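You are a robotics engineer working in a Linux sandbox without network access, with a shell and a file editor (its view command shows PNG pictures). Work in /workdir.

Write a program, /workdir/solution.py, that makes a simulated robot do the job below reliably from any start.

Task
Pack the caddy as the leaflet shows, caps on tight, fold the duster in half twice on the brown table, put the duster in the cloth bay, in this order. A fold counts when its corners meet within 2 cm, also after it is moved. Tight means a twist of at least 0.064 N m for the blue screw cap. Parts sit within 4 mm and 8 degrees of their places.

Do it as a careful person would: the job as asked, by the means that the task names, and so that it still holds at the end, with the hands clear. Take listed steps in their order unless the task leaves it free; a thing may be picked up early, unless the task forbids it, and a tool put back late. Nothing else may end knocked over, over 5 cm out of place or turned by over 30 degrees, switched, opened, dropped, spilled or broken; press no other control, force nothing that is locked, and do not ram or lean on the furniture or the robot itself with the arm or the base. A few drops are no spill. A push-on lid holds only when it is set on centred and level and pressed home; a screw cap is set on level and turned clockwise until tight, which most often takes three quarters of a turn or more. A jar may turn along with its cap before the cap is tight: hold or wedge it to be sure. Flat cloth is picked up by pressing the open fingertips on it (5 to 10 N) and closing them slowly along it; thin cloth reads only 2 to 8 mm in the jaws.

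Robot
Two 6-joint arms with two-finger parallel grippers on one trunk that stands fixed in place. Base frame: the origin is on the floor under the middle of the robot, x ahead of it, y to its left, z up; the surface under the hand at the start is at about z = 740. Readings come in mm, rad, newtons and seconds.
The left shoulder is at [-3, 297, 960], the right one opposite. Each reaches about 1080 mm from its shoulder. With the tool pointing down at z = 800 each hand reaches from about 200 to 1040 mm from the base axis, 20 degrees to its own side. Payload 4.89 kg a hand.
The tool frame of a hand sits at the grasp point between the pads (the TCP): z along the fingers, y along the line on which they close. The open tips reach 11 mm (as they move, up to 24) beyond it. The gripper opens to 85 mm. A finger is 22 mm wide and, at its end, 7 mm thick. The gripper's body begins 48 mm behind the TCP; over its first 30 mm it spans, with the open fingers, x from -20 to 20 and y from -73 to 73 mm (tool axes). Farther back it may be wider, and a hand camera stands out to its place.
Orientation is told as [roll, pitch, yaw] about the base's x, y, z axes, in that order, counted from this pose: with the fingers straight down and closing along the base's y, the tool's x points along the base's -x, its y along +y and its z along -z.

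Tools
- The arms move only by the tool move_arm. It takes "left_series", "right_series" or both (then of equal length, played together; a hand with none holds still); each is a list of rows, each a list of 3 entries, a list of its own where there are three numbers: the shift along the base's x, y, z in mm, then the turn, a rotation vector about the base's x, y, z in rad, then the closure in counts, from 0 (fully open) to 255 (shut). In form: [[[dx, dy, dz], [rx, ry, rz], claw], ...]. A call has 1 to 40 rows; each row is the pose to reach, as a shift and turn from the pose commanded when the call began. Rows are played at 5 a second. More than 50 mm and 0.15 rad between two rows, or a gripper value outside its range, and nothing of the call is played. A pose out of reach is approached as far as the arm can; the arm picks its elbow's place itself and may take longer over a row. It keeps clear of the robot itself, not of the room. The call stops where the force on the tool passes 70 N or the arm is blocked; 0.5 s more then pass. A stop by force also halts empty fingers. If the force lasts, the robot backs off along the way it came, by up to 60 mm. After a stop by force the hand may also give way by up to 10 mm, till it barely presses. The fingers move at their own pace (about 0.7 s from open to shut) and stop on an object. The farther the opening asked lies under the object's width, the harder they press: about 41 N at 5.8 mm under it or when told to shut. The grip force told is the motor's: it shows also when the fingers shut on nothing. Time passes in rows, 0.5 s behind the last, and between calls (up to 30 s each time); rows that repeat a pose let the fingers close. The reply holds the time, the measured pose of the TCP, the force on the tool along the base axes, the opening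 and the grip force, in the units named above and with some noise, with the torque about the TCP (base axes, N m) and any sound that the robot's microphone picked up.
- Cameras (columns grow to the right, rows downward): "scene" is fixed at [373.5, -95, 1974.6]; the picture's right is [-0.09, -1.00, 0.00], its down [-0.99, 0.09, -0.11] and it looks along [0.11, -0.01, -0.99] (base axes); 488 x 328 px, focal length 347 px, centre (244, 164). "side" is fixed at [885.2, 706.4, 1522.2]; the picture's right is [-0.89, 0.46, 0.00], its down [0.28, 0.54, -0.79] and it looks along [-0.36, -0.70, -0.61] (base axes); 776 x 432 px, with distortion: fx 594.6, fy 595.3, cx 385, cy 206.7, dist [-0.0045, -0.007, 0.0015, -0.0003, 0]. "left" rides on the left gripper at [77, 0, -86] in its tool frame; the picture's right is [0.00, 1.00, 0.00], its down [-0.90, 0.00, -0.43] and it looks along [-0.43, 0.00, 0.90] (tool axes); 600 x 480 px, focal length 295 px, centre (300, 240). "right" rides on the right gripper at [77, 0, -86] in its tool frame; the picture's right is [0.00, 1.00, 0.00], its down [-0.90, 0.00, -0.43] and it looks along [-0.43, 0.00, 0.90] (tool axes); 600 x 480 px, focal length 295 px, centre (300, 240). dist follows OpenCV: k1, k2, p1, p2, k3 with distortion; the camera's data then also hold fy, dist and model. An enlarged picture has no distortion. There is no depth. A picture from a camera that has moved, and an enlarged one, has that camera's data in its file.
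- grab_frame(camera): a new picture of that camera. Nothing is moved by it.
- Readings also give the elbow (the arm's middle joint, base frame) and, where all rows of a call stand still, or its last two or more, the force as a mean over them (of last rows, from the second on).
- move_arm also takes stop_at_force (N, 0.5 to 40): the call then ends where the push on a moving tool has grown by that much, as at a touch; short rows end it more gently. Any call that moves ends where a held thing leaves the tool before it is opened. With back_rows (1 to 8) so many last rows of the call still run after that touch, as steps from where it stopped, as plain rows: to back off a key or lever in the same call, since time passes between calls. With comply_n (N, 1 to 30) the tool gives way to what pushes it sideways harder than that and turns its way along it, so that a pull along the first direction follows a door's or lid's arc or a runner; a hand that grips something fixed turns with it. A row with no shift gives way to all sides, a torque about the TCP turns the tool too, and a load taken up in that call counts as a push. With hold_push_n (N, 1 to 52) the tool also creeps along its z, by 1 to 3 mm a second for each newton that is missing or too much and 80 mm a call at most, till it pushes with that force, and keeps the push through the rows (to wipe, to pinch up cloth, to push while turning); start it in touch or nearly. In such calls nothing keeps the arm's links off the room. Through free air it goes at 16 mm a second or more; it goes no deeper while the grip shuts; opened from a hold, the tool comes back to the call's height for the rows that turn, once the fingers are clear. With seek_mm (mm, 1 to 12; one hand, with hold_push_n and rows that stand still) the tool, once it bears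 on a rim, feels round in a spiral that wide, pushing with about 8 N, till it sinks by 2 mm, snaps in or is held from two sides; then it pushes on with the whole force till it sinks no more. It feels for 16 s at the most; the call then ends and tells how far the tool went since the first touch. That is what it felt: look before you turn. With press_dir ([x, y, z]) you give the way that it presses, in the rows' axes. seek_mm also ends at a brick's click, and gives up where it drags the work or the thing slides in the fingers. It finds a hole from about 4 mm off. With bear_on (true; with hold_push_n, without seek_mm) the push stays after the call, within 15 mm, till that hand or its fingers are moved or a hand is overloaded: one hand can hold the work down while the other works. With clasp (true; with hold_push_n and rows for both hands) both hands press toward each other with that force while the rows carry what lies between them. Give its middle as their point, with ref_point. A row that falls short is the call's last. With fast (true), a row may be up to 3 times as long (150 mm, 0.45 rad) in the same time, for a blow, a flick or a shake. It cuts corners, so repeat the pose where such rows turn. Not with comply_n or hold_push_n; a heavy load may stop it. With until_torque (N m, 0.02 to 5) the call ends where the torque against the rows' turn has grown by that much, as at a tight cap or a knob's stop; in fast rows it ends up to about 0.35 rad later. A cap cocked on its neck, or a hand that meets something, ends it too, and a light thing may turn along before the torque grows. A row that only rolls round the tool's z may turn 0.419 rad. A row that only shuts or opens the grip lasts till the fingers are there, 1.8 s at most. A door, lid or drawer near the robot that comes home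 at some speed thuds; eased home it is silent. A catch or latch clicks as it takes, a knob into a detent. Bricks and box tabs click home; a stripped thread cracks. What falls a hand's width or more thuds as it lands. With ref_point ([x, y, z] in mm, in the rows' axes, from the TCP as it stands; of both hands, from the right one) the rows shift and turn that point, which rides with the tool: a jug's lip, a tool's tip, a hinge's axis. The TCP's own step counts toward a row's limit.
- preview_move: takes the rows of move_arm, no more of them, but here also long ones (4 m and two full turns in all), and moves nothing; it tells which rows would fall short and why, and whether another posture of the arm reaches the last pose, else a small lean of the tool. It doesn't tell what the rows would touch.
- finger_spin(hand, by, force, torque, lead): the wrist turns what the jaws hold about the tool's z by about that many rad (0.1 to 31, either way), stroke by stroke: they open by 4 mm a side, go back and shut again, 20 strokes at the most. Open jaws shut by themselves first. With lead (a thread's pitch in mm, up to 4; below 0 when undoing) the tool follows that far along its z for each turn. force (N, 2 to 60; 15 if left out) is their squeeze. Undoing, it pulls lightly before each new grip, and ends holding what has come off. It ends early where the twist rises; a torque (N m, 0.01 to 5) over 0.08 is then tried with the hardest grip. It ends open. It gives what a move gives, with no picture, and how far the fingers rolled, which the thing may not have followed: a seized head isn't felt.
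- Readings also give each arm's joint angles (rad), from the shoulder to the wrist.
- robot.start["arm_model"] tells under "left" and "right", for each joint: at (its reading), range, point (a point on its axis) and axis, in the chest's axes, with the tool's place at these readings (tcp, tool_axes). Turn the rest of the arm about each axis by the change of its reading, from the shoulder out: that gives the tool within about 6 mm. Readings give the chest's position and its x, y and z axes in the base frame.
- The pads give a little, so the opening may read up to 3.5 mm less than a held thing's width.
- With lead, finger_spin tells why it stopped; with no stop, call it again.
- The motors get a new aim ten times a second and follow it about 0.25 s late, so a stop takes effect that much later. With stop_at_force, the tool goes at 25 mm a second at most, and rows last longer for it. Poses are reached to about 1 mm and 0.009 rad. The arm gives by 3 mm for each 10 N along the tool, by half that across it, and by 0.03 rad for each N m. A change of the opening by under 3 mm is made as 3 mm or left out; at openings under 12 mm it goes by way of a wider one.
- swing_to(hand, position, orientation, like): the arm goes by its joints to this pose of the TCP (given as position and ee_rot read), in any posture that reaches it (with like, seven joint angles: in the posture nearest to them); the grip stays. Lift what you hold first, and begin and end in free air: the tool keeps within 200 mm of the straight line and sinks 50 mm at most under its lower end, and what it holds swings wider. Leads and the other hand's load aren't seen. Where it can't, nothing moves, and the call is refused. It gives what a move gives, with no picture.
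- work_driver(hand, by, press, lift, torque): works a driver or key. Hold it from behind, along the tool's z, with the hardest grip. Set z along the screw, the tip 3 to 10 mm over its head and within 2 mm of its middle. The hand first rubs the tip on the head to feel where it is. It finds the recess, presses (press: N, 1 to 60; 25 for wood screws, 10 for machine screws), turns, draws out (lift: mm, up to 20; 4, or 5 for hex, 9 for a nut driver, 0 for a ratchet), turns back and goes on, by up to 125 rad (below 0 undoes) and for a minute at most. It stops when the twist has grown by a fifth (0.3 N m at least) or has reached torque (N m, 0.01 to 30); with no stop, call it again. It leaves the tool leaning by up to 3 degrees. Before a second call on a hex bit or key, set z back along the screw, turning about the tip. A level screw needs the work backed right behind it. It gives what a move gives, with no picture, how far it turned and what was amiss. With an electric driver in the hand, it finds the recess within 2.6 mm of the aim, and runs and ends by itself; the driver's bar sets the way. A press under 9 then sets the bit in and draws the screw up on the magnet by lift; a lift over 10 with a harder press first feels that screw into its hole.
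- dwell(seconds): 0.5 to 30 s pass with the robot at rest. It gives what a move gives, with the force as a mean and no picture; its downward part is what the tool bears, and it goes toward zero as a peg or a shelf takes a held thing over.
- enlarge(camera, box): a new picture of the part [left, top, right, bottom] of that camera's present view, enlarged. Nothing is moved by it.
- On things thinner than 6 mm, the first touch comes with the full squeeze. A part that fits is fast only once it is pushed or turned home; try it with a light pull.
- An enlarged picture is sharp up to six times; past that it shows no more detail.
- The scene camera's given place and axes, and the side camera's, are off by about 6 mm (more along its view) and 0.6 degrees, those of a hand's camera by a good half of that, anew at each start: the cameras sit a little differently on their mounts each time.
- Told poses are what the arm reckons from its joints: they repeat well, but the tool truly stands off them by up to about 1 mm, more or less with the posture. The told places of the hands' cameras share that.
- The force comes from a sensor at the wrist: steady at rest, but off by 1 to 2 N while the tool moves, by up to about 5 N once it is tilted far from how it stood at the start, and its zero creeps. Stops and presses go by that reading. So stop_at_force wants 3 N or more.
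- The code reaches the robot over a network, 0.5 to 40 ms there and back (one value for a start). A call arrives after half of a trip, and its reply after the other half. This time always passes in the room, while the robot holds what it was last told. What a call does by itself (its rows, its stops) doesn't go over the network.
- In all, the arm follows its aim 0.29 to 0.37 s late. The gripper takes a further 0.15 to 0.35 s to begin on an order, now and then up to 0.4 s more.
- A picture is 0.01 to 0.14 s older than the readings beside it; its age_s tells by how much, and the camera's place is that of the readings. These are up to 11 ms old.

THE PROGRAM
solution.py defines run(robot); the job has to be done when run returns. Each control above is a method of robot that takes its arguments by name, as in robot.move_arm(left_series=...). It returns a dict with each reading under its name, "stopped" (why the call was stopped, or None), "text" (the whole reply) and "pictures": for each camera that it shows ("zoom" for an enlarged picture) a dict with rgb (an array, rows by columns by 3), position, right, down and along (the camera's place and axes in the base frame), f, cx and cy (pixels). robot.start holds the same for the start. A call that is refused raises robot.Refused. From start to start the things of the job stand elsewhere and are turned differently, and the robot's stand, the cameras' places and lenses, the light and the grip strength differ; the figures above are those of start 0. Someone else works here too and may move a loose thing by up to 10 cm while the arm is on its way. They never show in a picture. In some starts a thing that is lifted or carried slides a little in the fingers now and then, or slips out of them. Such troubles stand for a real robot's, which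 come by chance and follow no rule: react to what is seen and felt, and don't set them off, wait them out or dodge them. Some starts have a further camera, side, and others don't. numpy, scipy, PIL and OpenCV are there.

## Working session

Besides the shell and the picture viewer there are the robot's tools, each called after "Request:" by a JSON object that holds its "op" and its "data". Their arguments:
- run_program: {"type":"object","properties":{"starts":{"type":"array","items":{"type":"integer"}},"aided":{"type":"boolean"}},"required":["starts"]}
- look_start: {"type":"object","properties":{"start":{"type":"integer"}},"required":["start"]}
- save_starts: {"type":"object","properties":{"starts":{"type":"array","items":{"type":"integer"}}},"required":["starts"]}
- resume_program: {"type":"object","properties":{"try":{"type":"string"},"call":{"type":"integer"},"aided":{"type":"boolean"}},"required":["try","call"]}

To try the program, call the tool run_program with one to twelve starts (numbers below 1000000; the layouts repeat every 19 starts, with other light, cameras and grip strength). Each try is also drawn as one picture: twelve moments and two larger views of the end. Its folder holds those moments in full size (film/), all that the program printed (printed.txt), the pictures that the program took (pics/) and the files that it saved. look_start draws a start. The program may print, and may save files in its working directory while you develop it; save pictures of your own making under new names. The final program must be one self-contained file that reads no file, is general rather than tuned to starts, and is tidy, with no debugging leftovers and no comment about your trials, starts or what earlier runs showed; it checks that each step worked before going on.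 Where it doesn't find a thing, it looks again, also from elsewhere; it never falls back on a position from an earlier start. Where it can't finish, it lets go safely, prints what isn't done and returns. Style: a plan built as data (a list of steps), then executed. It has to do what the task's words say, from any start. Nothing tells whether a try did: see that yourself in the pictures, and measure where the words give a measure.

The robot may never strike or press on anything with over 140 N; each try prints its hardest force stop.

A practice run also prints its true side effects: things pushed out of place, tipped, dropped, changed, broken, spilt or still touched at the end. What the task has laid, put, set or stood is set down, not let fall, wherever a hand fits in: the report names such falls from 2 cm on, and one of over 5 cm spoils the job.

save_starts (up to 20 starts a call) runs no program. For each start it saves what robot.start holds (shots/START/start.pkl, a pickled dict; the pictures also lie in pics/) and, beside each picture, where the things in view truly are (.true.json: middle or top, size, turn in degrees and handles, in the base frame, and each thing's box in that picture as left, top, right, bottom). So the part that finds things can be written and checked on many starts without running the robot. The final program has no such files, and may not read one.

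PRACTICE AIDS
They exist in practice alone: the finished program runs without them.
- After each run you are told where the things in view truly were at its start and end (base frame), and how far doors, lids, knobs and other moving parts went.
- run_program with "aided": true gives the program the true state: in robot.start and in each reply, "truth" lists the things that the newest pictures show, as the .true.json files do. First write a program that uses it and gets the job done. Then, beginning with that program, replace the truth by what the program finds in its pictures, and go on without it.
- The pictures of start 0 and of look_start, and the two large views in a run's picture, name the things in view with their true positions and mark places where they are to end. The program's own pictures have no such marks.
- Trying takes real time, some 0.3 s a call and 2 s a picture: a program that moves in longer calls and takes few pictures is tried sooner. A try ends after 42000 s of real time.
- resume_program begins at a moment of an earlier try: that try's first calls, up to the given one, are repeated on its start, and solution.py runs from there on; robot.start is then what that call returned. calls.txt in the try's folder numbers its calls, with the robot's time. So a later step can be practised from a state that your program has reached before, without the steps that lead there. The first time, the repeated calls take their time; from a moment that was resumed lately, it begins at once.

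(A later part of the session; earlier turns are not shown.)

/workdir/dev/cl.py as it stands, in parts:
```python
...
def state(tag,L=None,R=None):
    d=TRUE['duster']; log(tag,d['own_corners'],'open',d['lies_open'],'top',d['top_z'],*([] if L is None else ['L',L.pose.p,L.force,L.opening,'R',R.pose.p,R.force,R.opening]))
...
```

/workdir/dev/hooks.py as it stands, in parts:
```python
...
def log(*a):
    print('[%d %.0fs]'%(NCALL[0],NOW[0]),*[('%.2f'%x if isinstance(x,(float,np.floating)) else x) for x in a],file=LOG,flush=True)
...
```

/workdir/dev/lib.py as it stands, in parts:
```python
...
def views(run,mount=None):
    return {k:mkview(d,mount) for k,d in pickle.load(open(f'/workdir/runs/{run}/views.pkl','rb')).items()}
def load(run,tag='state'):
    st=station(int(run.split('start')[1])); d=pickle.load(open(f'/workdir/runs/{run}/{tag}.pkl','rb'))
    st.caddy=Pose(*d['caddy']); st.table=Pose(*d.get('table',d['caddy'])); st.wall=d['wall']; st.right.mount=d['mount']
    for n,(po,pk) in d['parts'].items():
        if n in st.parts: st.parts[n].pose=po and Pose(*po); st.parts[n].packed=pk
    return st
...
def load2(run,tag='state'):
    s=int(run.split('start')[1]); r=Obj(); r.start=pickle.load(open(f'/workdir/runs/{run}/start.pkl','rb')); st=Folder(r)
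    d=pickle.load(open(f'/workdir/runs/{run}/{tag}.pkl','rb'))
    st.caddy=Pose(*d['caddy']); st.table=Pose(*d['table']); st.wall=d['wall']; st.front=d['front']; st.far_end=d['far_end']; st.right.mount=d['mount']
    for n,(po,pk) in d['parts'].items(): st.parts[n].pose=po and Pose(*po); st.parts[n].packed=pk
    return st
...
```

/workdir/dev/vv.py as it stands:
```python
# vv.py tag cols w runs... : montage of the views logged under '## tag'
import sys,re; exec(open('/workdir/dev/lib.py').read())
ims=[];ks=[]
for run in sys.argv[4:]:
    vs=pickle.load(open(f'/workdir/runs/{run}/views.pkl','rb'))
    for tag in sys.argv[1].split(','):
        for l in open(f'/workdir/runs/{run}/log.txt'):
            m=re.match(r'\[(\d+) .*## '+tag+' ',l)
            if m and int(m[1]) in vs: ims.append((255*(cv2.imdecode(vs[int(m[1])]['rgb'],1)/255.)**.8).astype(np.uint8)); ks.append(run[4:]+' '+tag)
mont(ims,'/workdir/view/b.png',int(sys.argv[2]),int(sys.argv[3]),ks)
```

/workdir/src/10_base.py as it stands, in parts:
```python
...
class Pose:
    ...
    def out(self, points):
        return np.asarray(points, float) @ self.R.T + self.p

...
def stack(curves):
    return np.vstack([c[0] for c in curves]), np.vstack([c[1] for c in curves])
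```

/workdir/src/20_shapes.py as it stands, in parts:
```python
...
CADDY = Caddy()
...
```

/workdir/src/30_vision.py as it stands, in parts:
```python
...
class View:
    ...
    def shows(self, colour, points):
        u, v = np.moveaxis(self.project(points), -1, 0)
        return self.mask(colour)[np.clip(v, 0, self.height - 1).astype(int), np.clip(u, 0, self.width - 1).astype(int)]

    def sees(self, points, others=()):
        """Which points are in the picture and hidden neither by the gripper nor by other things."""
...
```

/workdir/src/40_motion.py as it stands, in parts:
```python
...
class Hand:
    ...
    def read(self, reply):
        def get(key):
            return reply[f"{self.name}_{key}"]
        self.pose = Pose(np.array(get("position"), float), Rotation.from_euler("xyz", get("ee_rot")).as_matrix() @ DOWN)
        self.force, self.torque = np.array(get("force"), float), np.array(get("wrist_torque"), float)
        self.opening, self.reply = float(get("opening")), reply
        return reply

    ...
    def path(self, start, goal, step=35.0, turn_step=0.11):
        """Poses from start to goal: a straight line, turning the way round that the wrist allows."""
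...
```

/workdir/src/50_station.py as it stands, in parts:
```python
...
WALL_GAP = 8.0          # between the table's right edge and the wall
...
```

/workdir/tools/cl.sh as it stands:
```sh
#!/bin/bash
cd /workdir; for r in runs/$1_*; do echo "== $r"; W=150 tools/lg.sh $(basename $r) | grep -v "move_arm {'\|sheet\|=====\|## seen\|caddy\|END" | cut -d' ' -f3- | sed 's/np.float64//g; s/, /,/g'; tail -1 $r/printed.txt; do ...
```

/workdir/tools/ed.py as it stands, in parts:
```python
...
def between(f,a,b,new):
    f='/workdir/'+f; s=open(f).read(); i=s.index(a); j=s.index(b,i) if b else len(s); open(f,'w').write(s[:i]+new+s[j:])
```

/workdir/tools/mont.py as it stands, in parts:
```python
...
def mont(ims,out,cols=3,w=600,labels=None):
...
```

View /workdir/start0/pics/000_side.png

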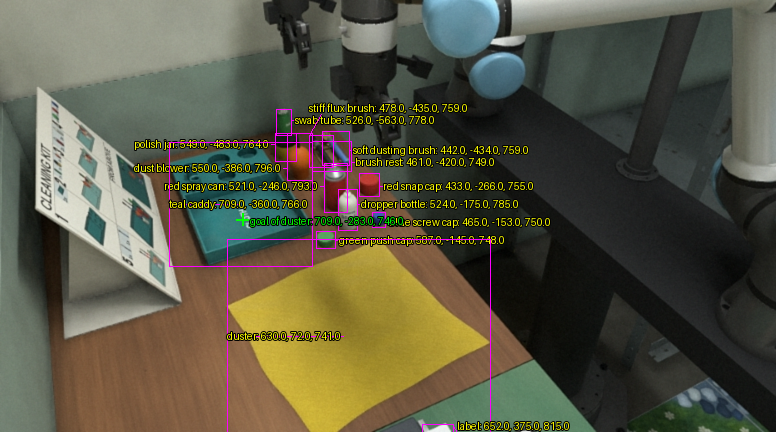

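```bash
cd /workdir && cat > dev/v2.py <<'E'
# v2.py : montage of last 'seen' views (after fold1, after fold2) for runs
import sys,re; exec(open('/workdir/dev/lib.py').read())
ims=[];ks=[]
idx=[int(x) for x in sys.argv[1].split(',')]
for run in sys.argv[4:]:
    vs=pickle.load(open(f'/workdir/runs/{run}/views.pkl','rb'))
    L=[int(m[1]) for l in open(f'/workdir/runs/{run}/log.txt') for m in [re.match(r'\[(\d+) .*## seen ',l)] if m]
    for i in idx:
        if i<len(L) and L[i] in vs: ims.append((255*(cv2.imdecode(vs[L[i]]['rgb'],1)/255.)**.8).astype(np.uint8)); ks.append(run[4:]+' %d'%i)
mont(ims,'/workdir/view/b.png',int(sys.argv[2]),int(sys.argv[3]),ks)
E
python dev/v2.py 2,3 4 480 028_start0 028_start1 028_start3 028_start7 028_start2 028_start4
```

```text
(no output)
```

View /workdir/view/b.png

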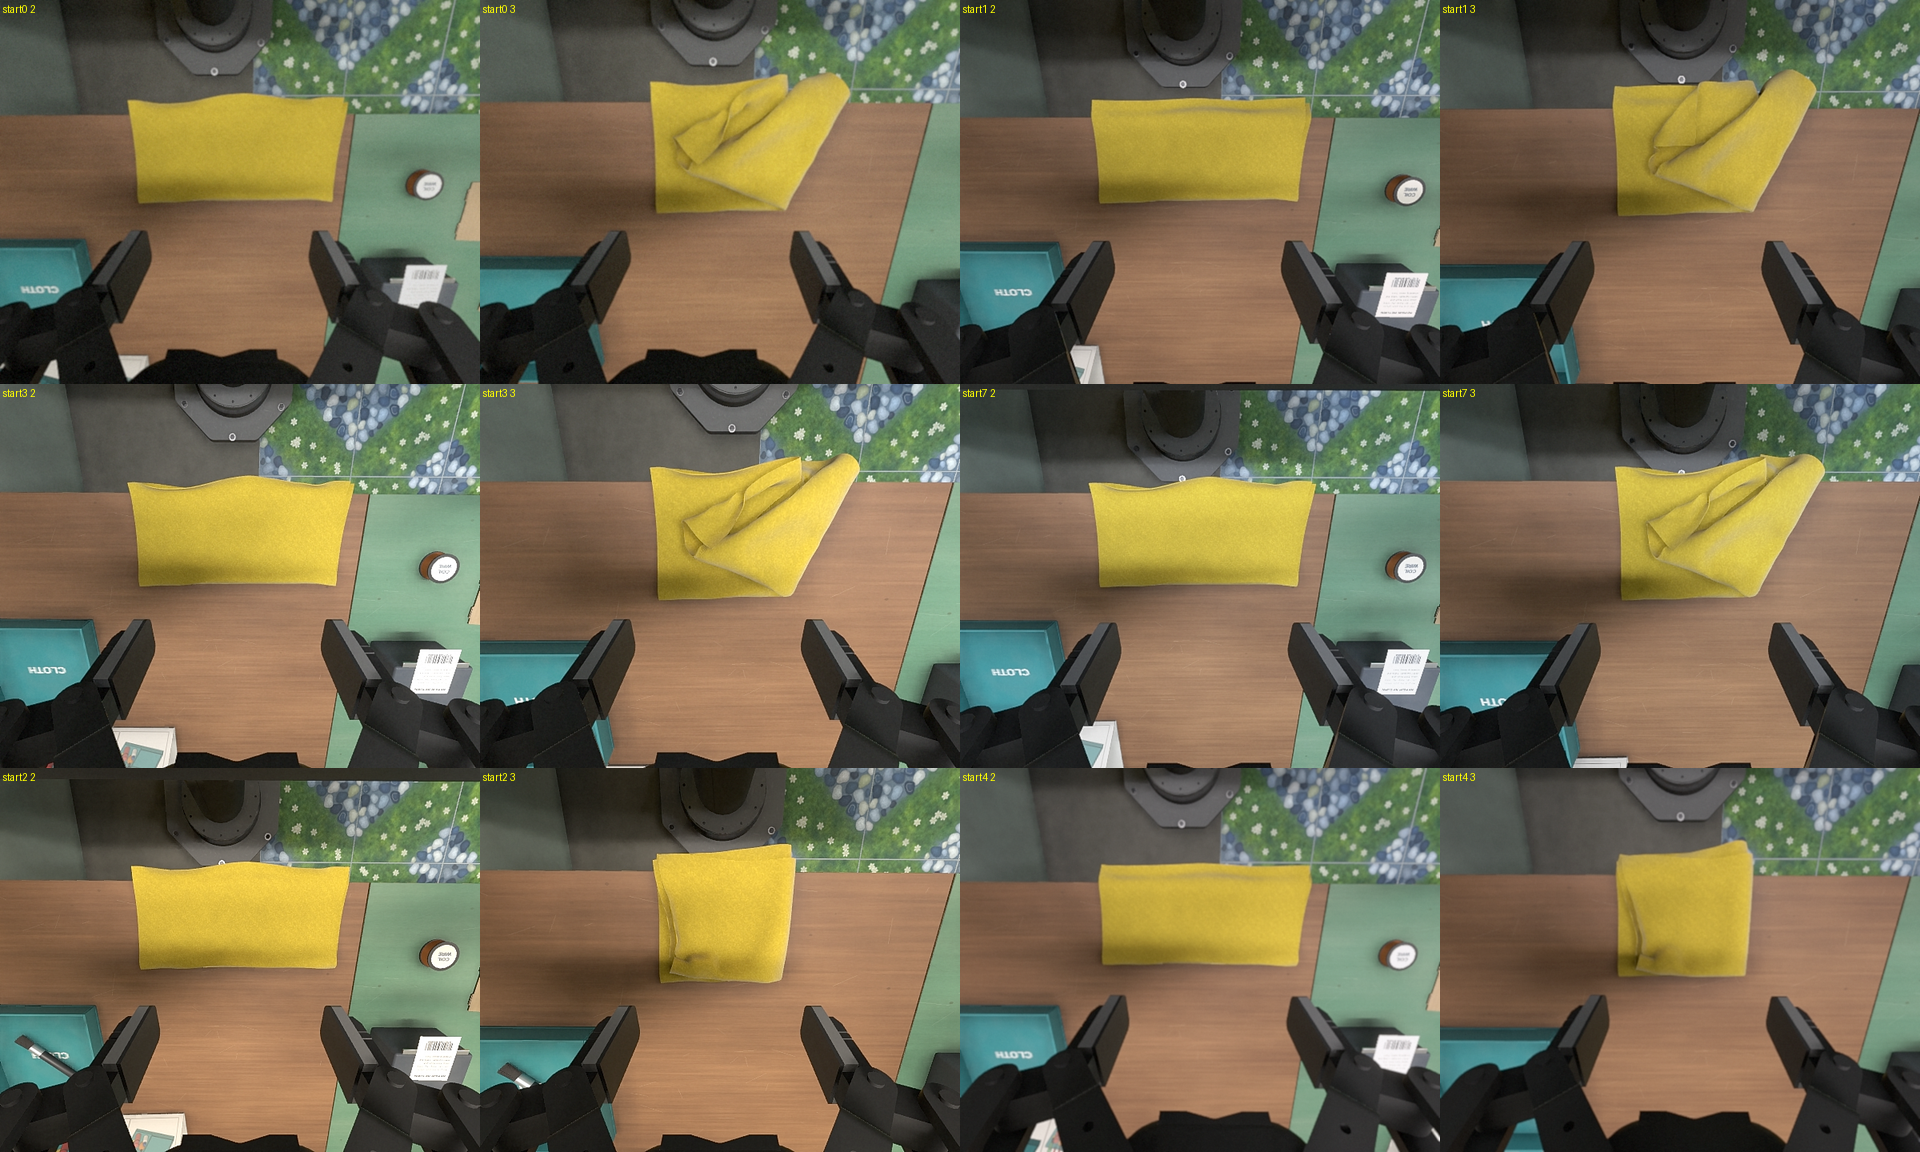

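```bash
cd /workdir && for s in 0 1 3 6 7 8 12 2 4 10 16; do echo -n "$s: "; grep -h "## seen" runs/028_start$s/log.txt | sed -n 3p | cut -c1-130; python - <<E
import pickle;d=pickle.load(open('/workdir/runs/028_start$s/state.pkl','rb'));print('   far_end',d['far_end'],'front',round(d['front'],1))
E
grep -A6 "fold the duster in half again" runs/028_start$s/log.txt | grep hold_push | sed 's/  */ /g' | cut -c1-160; done
```

```text
0: [404 897s] ## seen 3d 328 c1 [-331, 300, -4] rel [[-1, -7, 11], [-4, 311, 11], [2, 321, 4]] top 755 open 0.54 w 84.50
   far_end 624.0 front -311.8
[407 904s] move_arm {'hold_push_n': 7.0} -> [449.3 232.9 764. ] F [-2. 0.6 7. ] Tz -0.03 w 42.00
[408 907s] move_arm {'hold_push_n': 7.0} -> [449.8 211.9 766.3] F [0. 2.7 7.5] Tz 0.00 w 9.20
1: [369 837s] ## seen 3d 329 c1 [-334, 277, -12] rel [[-4, -8, 8], [-7, 311, 3], [0, 321, -4]] top 755 open 0.52 w 84.70
   far_end 604.0 front -313.2
[372 844s] move_arm {'hold_push_n': 7.0} -> [394.7 212.5 763.1] F [-0.8 -0.4 6.9] Tz 0.00 w 42.20
[373 848s] move_arm {'hold_push_n': 7.0} -> [395.5 191. 765.5] F [0.3 2.6 7.3] Tz 0.00 w 9.20
3: [367 821s] ## seen 3d 329 c1 [-328, 282, 0] rel [[1, -6, 12], [-3, 312, 13], [0, 323, 0]] top 756 open 0.52 w 85.10
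   far_end 612.0 front -314.2
[370 828s] move_arm {'hold_push_n': 7.0} -> [505.6 170.4 763.7] F [-2.7 -0.1 7. ] Tz -0.04 w 41.40
[371 831s] move_arm {'hold_push_n': 7.0} -> [505.6 149.6 765.9] F [-2. 1.2 8.4] Tz -0.04 w 9.60
6: [293 654s] ## seen 3d 328 c1 [-333, 279, -2] rel [[0, -7, 11], [-2, 312, 13], [1, 321, 1]] top 755 open 0.52 w 84.80
   far_end 606.0 front -314.7
[296 662s] move_arm {'hold_push_n': 7.0} -> [503.7 165.5 764.5] F [-1.2 -0.6 7.3] Tz -0.03 w 42.40
[297 665s] move_arm {'hold_push_n': 7.0} -> [504.1 143.4 766.9] F [0.8 2. 6.4] Tz 0.00 w 10.00
7: [294 676s] ## seen 3d 328 c1 [-327, 276, 1] rel [[1, -4, 12], [-2, 313, 11], [0, 324, 1]] top 756 open 0.53 w 84.70
   far_end 604.0 front -313.3
[297 683s] move_arm {'hold_push_n': 7.0} -> [356.7 212.8 763.1] F [-0.4 0. 7. ] Tz 0.00 w 42.00
[298 687s] move_arm {'hold_push_n': 7.0} -> [357. 192.7 765.4] F [-0.2 2. 6.7] Tz 0.00 w 9.60
8: [675 1642s] ## seen 3d 327 c1 [-335, 274, -12] rel [[-2, -5, 14], [-4, 313, 14], [-1, 322, 1]] top 755 open 0.52 w 85.20
   far_end 604.0 front -314.1
[678 1649s] move_arm {'hold_push_n': 7.0} -> ['stops so far: 1, the hardest at 71 N'] [502.7 162.1 763.6] F [-0.7 1. 6.5] Tz 0.00 w 42.40
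[679 1652s] move_arm {'hold_push_n': 7.0} -> ['stops so far: 1, the hardest at 71 N'] [503. 141.3 765.7] F [-0.3 2.5 6.2] Tz 0.01 w 9.20
12: [315 752s] ## seen 3d 329 c1 [-335, 270, -17] rel [[-4, -7, 7], [-10, 311, 7], [-1, 322, 3]] top 755 open 0.52 w 84.80
   far_end 596.0 front -314.3
[318 759s] move_arm {'hold_push_n': 7.0} -> [495.9 56.3 764.2] F [-0.5 0.9 6. ] Tz 0.01 w 42.20
[319 762s] move_arm {'hold_push_n': 7.0} -> [496.5 35.3 766.4] F [0.1 2.9 6.5] Tz 0.02 w 8.30
2: [406 914s] ## seen 3d 324 c1 [-333, 278, -5] rel [[0, -3, 11], [-1, 316, 13], [-3, 321, -4]] top 755 open 0.53 w 84.70
   far_end 608.0 front -312.9
[409 921s] move_arm {'hold_push_n': 7.0} -> [352.4 216.7 763.9] F [ 0.4 -1.2 6.6] Tz 0.00 w 42.00
[410 924s] move_arm {'hold_push_n': 7.0} -> [353.1 195.2 766.4] F [1.1 1.3 6.2] Tz 0.01 w 6.30
4: [354 830s] ## seen 3d 325 c1 [-332, 281, -21] rel [[-7, -2, 9], [-6, 316, 19], [-2, 323, 3]] top 755 open 0.52 w 85.00
   far_end 610.0 front -314.4
[357 837s] move_arm {'hold_push_n': 7.0} -> [496.9 220. 763.9] F [-1.6 -0.5 6.1] Tz -0.02 w 42.50
[358 840s] move_arm {'hold_push_n': 7.0} -> [497. 199.1 765.8] F [-1.2 2.2 6.8] Tz -0.01 w 7.90
10: [305 678s] ## seen 3d 326 c1 [-334, 290, -17] rel [[-4, -5, 15], [-5, 313, 17], [-2, 321, 5]] top 755 open 0.52 w 84.70
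   far_end 616.0 front -314.2
[308 685s] move_arm {'hold_push_n': 7.0} -> [350.4 123.6 763.7] F [-1.9 -0.1 5.9] Tz -0.02 w 42.00
[309 688s] move_arm {'hold_push_n': 7.0} -> [350.9 102.4 765.8] F [-0.7 2.9 7.3] Tz -0.01 w 7.70
16: [286 622s] ## seen 3d 326 c1 [-336, 290, -4] rel [[-4, -6, 10], [-1, 312, 14], [3, 320, 3]] top 755 open 0.53 w 84.40
   far_end 616.0 front -315.5
[289 629s] move_arm {'hold_push_n': 7.0} -> [353.9 176.8 764.5] F [-1. -1. 7.1] Tz 0.00 w 42.20
[290 632s] move_arm {'hold_push_n': 7.0} -> [353.4 155.3 766.7] F [0.2 2.3 9.1] Tz 0.02 w 8.50
```

```bash
cd /workdir && for r in runs/024_*; do echo "== $r"; grep -h "f1 left\|closed\|## f2" $r/log.txt | sed 's/  */ /g; s/np.float64//g' | sed -n 2,4p | cut -c1-150; done; ls runs | sed 's/_.*//' | uniq -c | tr '\n' ' '
```

```text
== runs/024_start0
[32 103s] ## f1 left [ -4. -11. 8.] right [-4. -3. 12.]
[36 113s] closed [(6.8, (2.7))]
[43 127s] ## f2 3d 12 rel1 [[7, 3, 1], [3, 7, 2], [-5, 3, 6]] z1 741 top 773
== runs/024_start1
[32 106s] ## f1 left [-5. -9. 11.] right [-5. -2. 11.]
[36 117s] closed [(9.2, (2.4))]
[43 131s] ## f2 3d 10 rel1 [[7, 4, 1], [3, 6, 2], [-1, 0, 6]] z1 741 top 774
== runs/024_start10
[32 104s] ## f1 left [ 3. -7. 13.] right [-4. 0. 12.]
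[36 114s] closed [(5.5, (2.6))]
[43 128s] ## f2 3d 7 rel1 [[6, 0, 1], [1, 2, 3], [4, -4, 4]] z1 741 top 768
== runs/024_start11
[34 109s] ## f1 left [ 4. -5. 11.] right [ 2. -4. 13.]
[38 120s] closed [(4.0, (2.8))]
[45 133s] ## f2 3d 19 rel1 [[-1, 5, 1], [-7, 18, 2], [-5, 17, 4]] z1 741 top 771
== runs/024_start12
[34 108s] ## f1 left [ 3. -7. 12.] right [-2. -1. 10.]
[38 119s] closed [(9.0, (2.5))]
[45 133s] ## f2 3d 12 rel1 [[3, 2, 3], [2, -4, 4], [1, -10, 6]] z1 741 top 774
== runs/024_start2
[32 106s] ## f1 left [-1. -7. 11.] right [-9. -1. 9.]
[36 116s] closed [(8.4, (2.5))]
[43 130s] ## f2 3d 11 rel1 [[10, 1, 0], [8, 6, 1], [2, 0, 8]] z1 741 top 773
== runs/024_start3
[34 111s] ## f1 left [ 5. -7. 12.] right [-4. 0. 12.]
[38 121s] closed [(5.9, (2.9))]
[45 135s] ## f2 3d 7 rel1 [[5, 0, 2], [-2, 1, 3], [0, -5, 4]] z1 741 top 771
== runs/024_start4
[34 108s] ## f1 left [-1. -7. 12.] right [-6. -2. 11.]
[38 119s] closed [(7.9, (2.4))]
[45 132s] ## f2 3d 11 rel1 [[8, 2, 1], [3, 1, 3], [0, -5, 5]] z1 741 top 770
== runs/024_start5
[32 104s] ## f1 left [-1. -8. 12.] right [-6. -2. 10.]
[36 115s] closed [(9.9, (2.5))]
[43 129s] ## f2 3d 16 rel1 [[7, 3, 2], [6, -3, 3], [1, -12, 6]] z1 741 top 766
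== runs/024_start6
[34 111s] ## f1 left [ 0. -9. 14.] right [-6. -2. 10.]
[38 122s] closed [(7.6, (2.5))]
[45 136s] ## f2 3d 10 rel1 [[7, 2, 2], [2, 4, 3], [-1, -1, 7]] z1 741 top 771
== runs/024_start7
[32 105s] ## f1 left [-1. -6. 7.] right [-5. 0. 10.]
[36 115s] closed [(6.0, (2.1))]
[43 129s] ## f2 3d 15 rel1 [[7, 2, 1], [0, -4, 3], [-6, -5, 5]] z1 741 top 767
== runs/024_start8
[36 112s] ## f1 left [-1. -9. 12.] right [-3. -3. 11.]
[40 122s] closed [(8.8, (2.6))]
[47 136s] ## f2 3d 171 rel1 [[4, 3, 8], [-80, -49, 32], [30, -166, 0]] z1 741 top 777
      1 002       1 003       1 004       1 005       1 006       4 007       1 008       1 009       1 010       1 011       4 012       1 013       4 014       4 015       1 016       4 017       2 018       1 019       1 020      10 021       4 022       8 023      12 024       1 025       4 026       4 027      12 028 
```

```bash
cd /workdir && for s in 2 4 10 16; do echo "== $s"; grep -h "## \|hook\b" runs/028_start$s/log.txt | sed -n '4,$p' | sed 's/  */ /g; s/, /,/g' | cut -c1-130; done; python - <<'E'
import json,glob,numpy as np
for s in range(19):
    d=json.load(open(glob.glob(f'/workdir/shots/{s}/pics/*scene.true.json')[0])); T={t['name']:t for t in (d if isinstance(d,list) else d.get('things',d))}
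    if 'duster' in T and 'teal caddy' in T: print(s,np.round(np.array(T['duster']['centre'])-T['teal caddy']['centre'])[:2],end='; ')
E
```

```text
== 2
[416 938s] ## seen 3d 13 c1 [-332,283,-8] rel [[0,-4,3],[7,-8,8],[2,-1,7]] top 771 open 0.27 w 84.70
[416 938s] hook 276.14 [-0.02 0.66 -0.75] [0.24 0.74 0.63] 63.19 [-325.91 289.89 -14. ]
[418 942s] ## hook 3d 13 c1 [-332,283,-8] rel [[0,-4,3],[7,-8,8],[2,-1,7]] top 771 open 0.27 w 62.60
[420 944s] ## hook 3d 13 c1 [-332,283,-8] rel [[0,-4,3],[7,-8,8],[2,-1,7]] top 771 open 0.27 w 62.60
[422 946s] ## hook 3d 13 c1 [-332,283,-8] rel [[0,-4,3],[7,-8,8],[2,-1,7]] top 771 open 0.27 w 62.60
[424 948s] ## hook 3d 14 c1 [-332,288,-8] rel [[0,-3,4],[8,-9,8],[0,-6,13]] top 771 open 0.27 w 62.60
[426 950s] ## hook 3d 27 c1 [-333,300,10] rel [[1,-5,6],[6,-12,12],[4,-8,25]] top 775 open 0.27 w 62.60
[428 953s] ## hook 3d 23 c1 [-332,297,15] rel [[3,-11,11],[7,-16,15],[-1,-10,15]] top 770 open 0.26 w 4.50
[431 967s] ## draw_into_bay 3d 22 c1 [53,16,31] rel [[0,2,16],[0,6,21],[-2,-6,16]] top 792 open 0.24 w 3.80
[433 969s] ## release_corners 3d 22 c1 [59,16,31] rel [[-2,0,16],[-1,4,22],[-4,-12,16]] top 793 open 0.25 w 14.00
[435 971s] ## release_corners 3d 23 c1 [73,18,24] rel [[2,0,17],[2,3,23],[2,-13,17]] top 787 open 0.26 w 14.00
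[437 973s] ## release_corners 3d 18 c1 [80,17,7] rel [[15,1,0],[18,3,1],[10,-9,3]] top 775 open 0.27 w 14.00
[439 979s] ## seen 3d 18 c1 [80,17,7] rel [[15,1,0],[18,3,1],[10,-9,3]] top 775 open 0.27 w 85.00
[439 979s] ## end [11.41 -1.44 9.17]
== 4
[364 854s] ## seen 3d 18 c1 [-332,280,-23] rel [[-6,-2,5],[4,-4,17],[-1,2,16]] top 770 open 0.27 w 84.20
[364 854s] hook 277.52 [ 0.29 0.81 -0.5 ] [0.17 0.47 0.87] 55.43 [-326.45 317.62 -22. ]
[366 859s] ## hook 3d 18 c1 [-332,280,-23] rel [[-6,-2,5],[4,-4,17],[-1,2,16]] top 770 open 0.27 w 55.40
[368 861s] ## hook 3d 18 c1 [-332,280,-23] rel [[-6,-2,5],[4,-4,17],[-1,2,16]] top 770 open 0.27 w 55.40
[370 863s] ## hook 3d 18 c1 [-332,280,-23] rel [[-6,-2,5],[4,-4,17],[-1,2,16]] top 770 open 0.27 w 55.40
[372 866s] ## hook 3d 30 c1 [-334,304,-12] rel [[-11,-15,10],[2,-27,13],[-3,-21,11]] top 770 open 0.27 w 55.40
[374 868s] ## hook 3d 37 c1 [-333,318,14] rel [[-10,-28,17],[3,-32,18],[-3,-26,18]] top 772 open 0.27 w 55.40
[376 871s] ## hook 3d 39 c1 [-333,317,13] rel [[-9,-31,17],[3,-35,17],[-2,-29,19]] top 772 open 0.27 w 4.70
[379 885s] ## draw_into_bay 3d 37 c1 [54,20,38] rel [[2,3,36],[5,13,34],[-2,5,31]] top 814 open 0.22 w 4.30
[381 888s] ## release_corners 3d 39 c1 [56,21,39] rel [[0,6,38],[-1,17,35],[-6,4,31]] top 817 open 0.23 w 14.40
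[383 890s] ## release_corners 3d 34 c1 [75,19,37] rel [[3,6,33],[6,15,29],[-1,2,28]] top 810 open 0.25 w 14.40
[385 892s] ## release_corners 3d 23 c1 [98,7,29] rel [[13,1,15],[12,13,14],[5,4,12]] top 784 open 0.26 w 14.40
[387 898s] ## seen 3d 23 c1 [98,7,29] rel [[13,1,15],[12,13,14],[5,4,12]] top 784 open 0.26 w 85.00
[387 898s] ## end [30.21 -7.01 7.35]
== 10
[315 703s] ## seen 3d 17 c1 [-333,296,-19] rel [[-3,-5,10],[2,-9,14],[1,-3,16]] top 776 open 0.27 w 84.70
[315 703s] hook 287.51 [-0.2 0.54 -0.81] [0.32 0.82 0.47] 85.00 [-327.18 297.6 -14. ]
[317 706s] ## hook 3d 17 c1 [-333,296,-19] rel [[-3,-5,10],[2,-9,14],[1,-3,16]] top 776 open 0.27 w 84.70
[319 708s] ## hook 3d 17 c1 [-333,296,-19] rel [[-3,-5,10],[2,-9,14],[1,-3,16]] top 776 open 0.27 w 84.70
[321 710s] ## hook 3d 17 c1 [-333,296,-19] rel [[-3,-5,10],[2,-9,14],[1,-3,16]] top 776 open 0.27 w 85.10
[323 712s] ## hook 3d 21 c1 [-329,297,-22] rel [[-8,1,12],[-2,-2,16],[-4,-4,20]] top 776 open 0.26 w 85.60
[325 714s] ## hook 3d 22 c1 [-330,310,-12] rel [[-4,7,12],[1,3,15],[-1,0,22]] top 776 open 0.26 w 85.10
[327 716s] ## hook 3d 36 c1 [-327,306,-3] rel [[-9,9,17],[0,6,15],[-7,-5,35]] top 773 open 0.25 w 4.00
[330 731s] ## draw_into_bay 3d 43 c1 [50,22,8] rel [[2,-13,14],[5,-4,16],[4,-19,38]] top 786 open 0.24 w 4.00
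[332 734s] ## release_corners 3d 41 c1 [50,20,9] rel [[4,-12,16],[9,-3,16],[5,-18,37]] top 786 open 0.25 w 14.10
[334 735s] ## release_corners 3d 43 c1 [52,20,8] rel [[20,-14,14],[24,-2,15],[15,-16,37]] top 785 open 0.26 w 14.10
[336 737s] ## release_corners 3d 42 c1 [51,20,9] rel [[25,-16,4],[28,-7,-2],[37,-19,4]] top 775 open 0.26 w 14.10
[338 743s] ## seen 3d 42 c1 [51,20,9] rel [[25,-16,4],[28,-7,-2],[37,-19,4]] top 775 open 0.26 w 85.10
[338 743s] ## end [16.99 10.58 6.35]
== 16
[296 646s] ## seen 3d 18 c1 [-335,294,-8] rel [[-3,-7,1],[0,-10,3],[8,0,14]] top 775 open 0.28 w 84.40
[296 646s] hook 286.50 [-0.07 0.63 -0.77] [0.47 0.7 0.54] 74.21 [-327.47 298.3 -14. ]
[298 650s] ## hook 3d 18 c1 [-335,294,-8] rel [[-3,-7,1],[0,-10,3],[8,0,14]] top 775 open 0.28 w 74.40
[300 651s] ## hook 3d 18 c1 [-335,294,-8] rel [[-3,-7,1],[0,-10,3],[8,0,14]] top 775 open 0.28 w 74.40
[302 653s] ## hook 3d 18 c1 [-335,294,-8] rel [[-3,-7,1],[0,-10,3],[8,0,14]] top 775 open 0.28 w 74.40
[304 655s] ## hook 3d 22 c1 [-335,300,-8] rel [[-2,0,1],[1,-3,4],[7,-6,20]] top 775 open 0.28 w 74.40
[306 657s] ## hook 3d 30 c1 [-333,317,9] rel [[-3,-2,6],[1,-6,7],[8,-11,27]] top 776 open 0.27 w 74.40
[308 660s] ## hook 3d 29 c1 [-331,316,11] rel [[-4,-2,7],[1,-8,10],[2,-15,25]] top 776 open 0.25 w 5.50
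[311 674s] ## draw_into_bay 3d 28 c1 [54,19,23] rel [[-2,-6,7],[0,-1,13],[-5,-4,27]] top 795 open 0.24 w 4.80
[313 676s] ## release_corners 3d 32 c1 [58,18,26] rel [[-1,-7,10],[0,-2,14],[-13,-2,29]] top 796 open 0.26 w 14.80
[315 677s] ## release_corners 3d 38 c1 [73,15,17] rel [[0,-4,21],[1,1,25],[-12,0,36]] top 793 open 0.27 w 14.80
[317 679s] ## release_corners 3d 67 c1 [79,13,7] rel [[22,-23,35],[28,-21,41],[20,-28,57]] top 806 open 0.22 w 14.80
[321 686s] ## seen 3d 67 c1 [79,13,7] rel [[22,-23,35],[28,-21,41],[20,-28,57]] top 806 open 0.22 w 85.10
[321 686s] ## end [44.39 -7.67 15.83]
0 [-79. 432.]; 1 [-70. 430.]; 2 [-71. 427.]; 4 [-90. 442.]; 5 [-91. 455.]; 7 [-76. 440.]; 9 [-46. 440.]; 10 [-55. 430.]; 13 [-68. 422.]; 14 [-67. 442.]; 16 [-81. 436.]; 18 [-44. 454.]; 
```

```bash
cd /workdir && python dev/vv.py hook,draw_into_bay,release_corners 5 384 028_start2 028_start4
```

```text
(no output)
```

View /workdir/view/b.png

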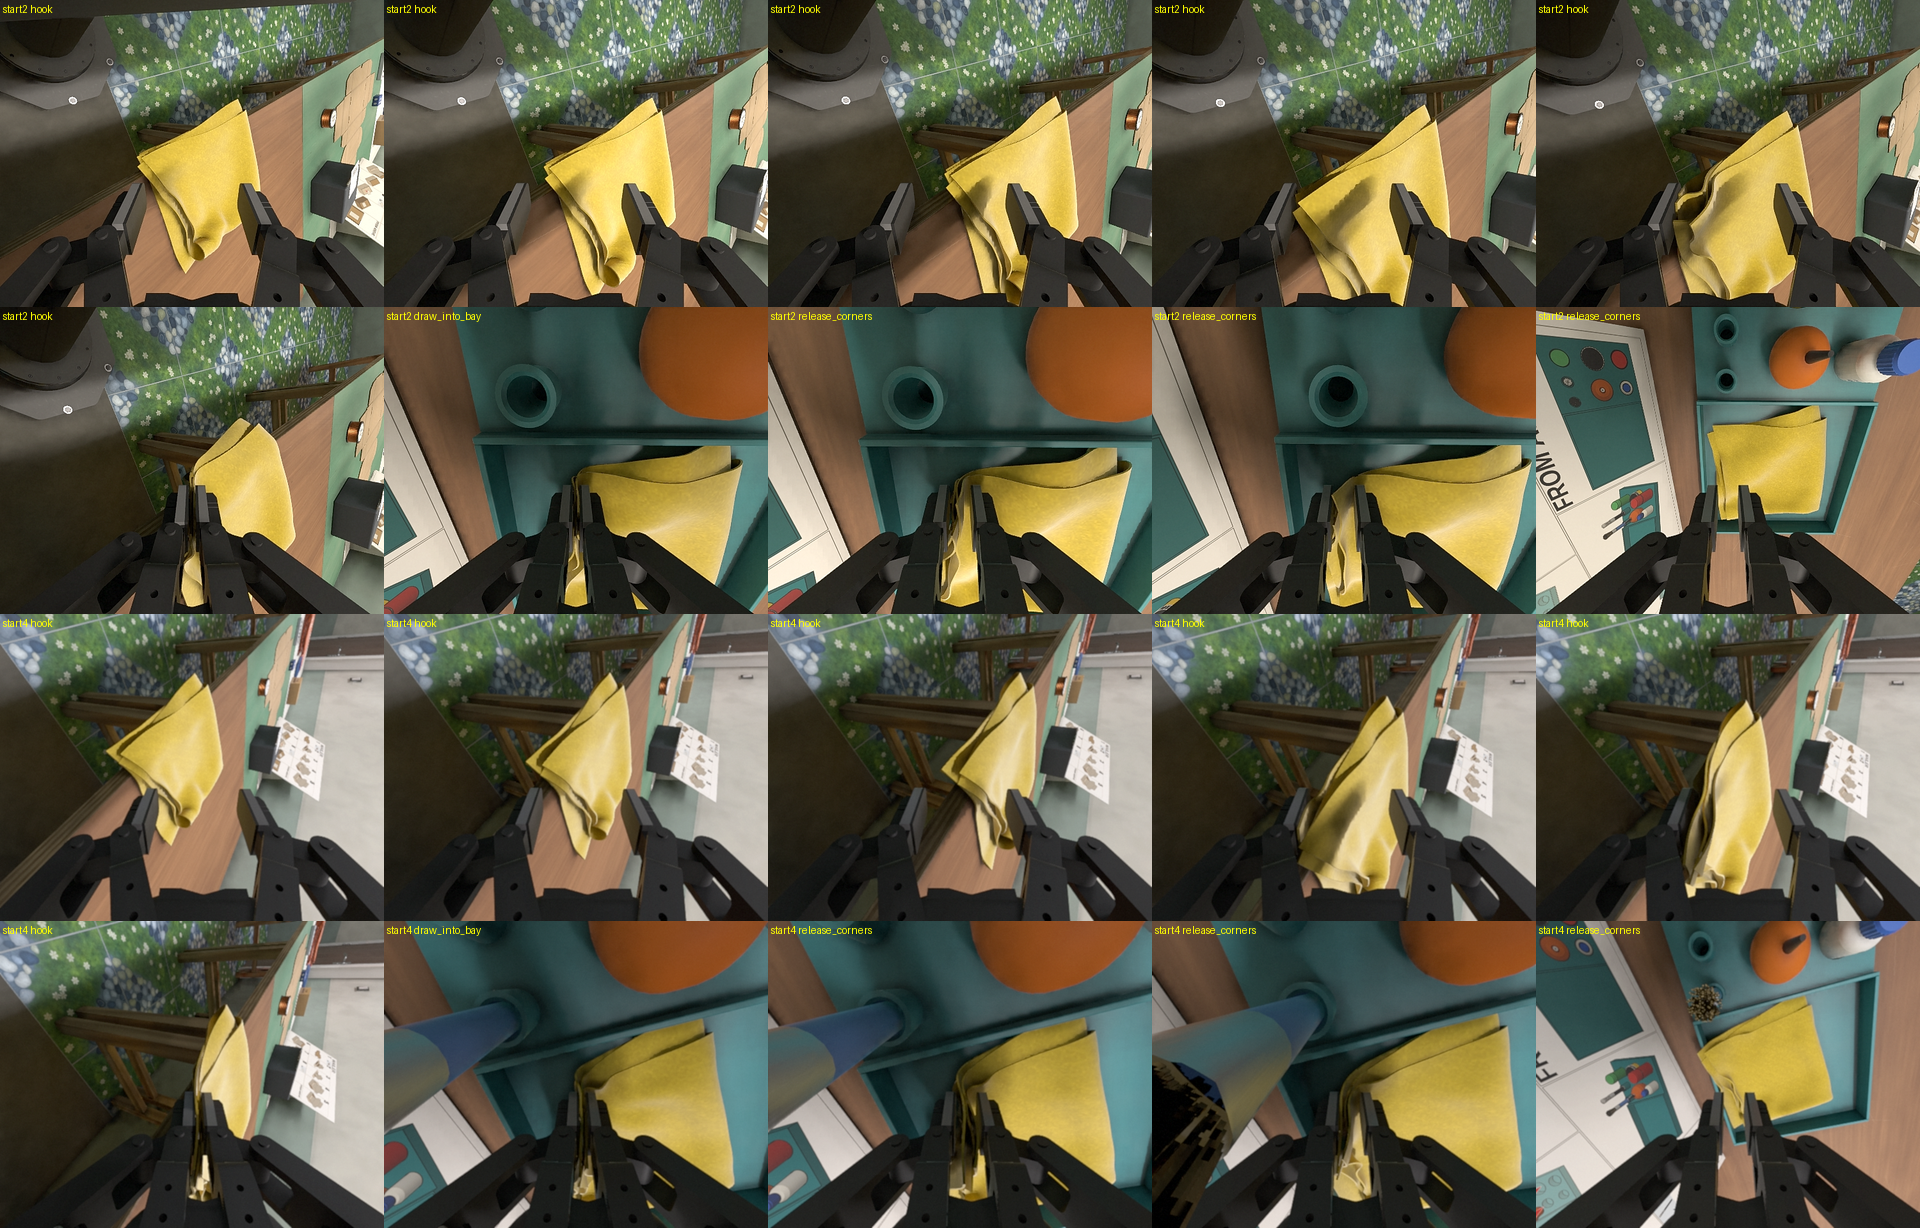

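```bash
cd /workdir && python - <<'E'
import sys; sys.path.insert(0,'tools'); from ed import *
f='src/50_station.py'
between(f,'    def measure_table(self, views):','    # ---- the parts','''    def table_edge(self, views, us, vs, axis):
        """Where the brown ends in a grid of places, along us (axis 0) or vs (axis 1)."""
        points = self.table.out(np.stack(np.broadcast_arrays(us[:, None], vs, 0.0), axis=-1))
        votes = sum((view.sees(points) & ~view.shows("yellow", points)) * (view.shows("brown", points) - 0.3) for view in views)
        return (us, vs)[axis][np.argmax(np.cumsum(votes.sum(axis=1 - axis)))]

    def measure_table(self, views):
        """Find the table's front edge and its right edge, behind which the wall stands."""
        self.front = self.table_edge(views, np.arange(-CADDY.HALF_X - 30, -420, -1.0), np.arange(-200.0, 300, 10), 0)
        across = np.arange(-CADDY.HALF_Y - 30, -380, -1.0)
        self.wall = self.table_edge(views, np.arange(self.front + 20, 100, 8), across, 1) - WALL_GAP

''')
E
cat > dev/t11.py <<'E'
exec(open('/workdir/dev/lib.py').read()); import re
for s in (0,1,2,3,4,5,6,7,8,10,12,16):
    run=f'028_start{s}'; st=load2(run); vs=views(run); ks=sorted(vs)
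    n0=int(sorted(glob.glob(f'/workdir/runs/{run}/state_*.pkl'))[0][-7:-4])
    sv=[vs[k] for k in ks if k<=n0 and vs[k].focal[0]<300 and vs[k].hand is not None][:3]
    old=load2(run,'state_%03d'%n0); st.measure_table(sv)
    L=[int(m[1]) for l in open(f'/workdir/runs/{run}/log.txt') for m in [re.match(r'\[(\d+) .*## seen ',l)] if m]
    print(s,len(sv),old.front,st.front,old.wall,st.wall,old.far_end,st.table_edge([vs[L[0]]],np.arange(st.front+20,st.front+400,8),np.arange(200.,800,2),1))
E
python dev/t11.py
```

```text
0 3 -316.0 -315.0 -258.0 -258.0 624.0 628.0
1 3 -315.0 -315.0 -258.0 -258.0 604.0 630.0
2 3 -316.0 -316.0 -258.0 -257.0 608.0 630.0
3 3 -315.0 -315.0 -257.0 -257.0 612.0 630.0
4 3 -315.0 -315.0 -258.0 -258.0 610.0 630.0
5 3 -314.0 -314.0 -256.0 -256.0 300.0 630.0
6 3 -314.0 -314.0 -257.0 -257.0 606.0 630.0
7 3 -315.0 -315.0 -257.0 -257.0 604.0 628.0
8 3 -315.0 -315.0 -257.0 -257.0 604.0 630.0
10 3 -316.0 -316.0 -258.0 -258.0 616.0 630.0
12 3 -315.0 -315.0 -258.0 -257.0 596.0 630.0
16 3 -315.0 -315.0 -258.0 -258.0 616.0 630.0
```

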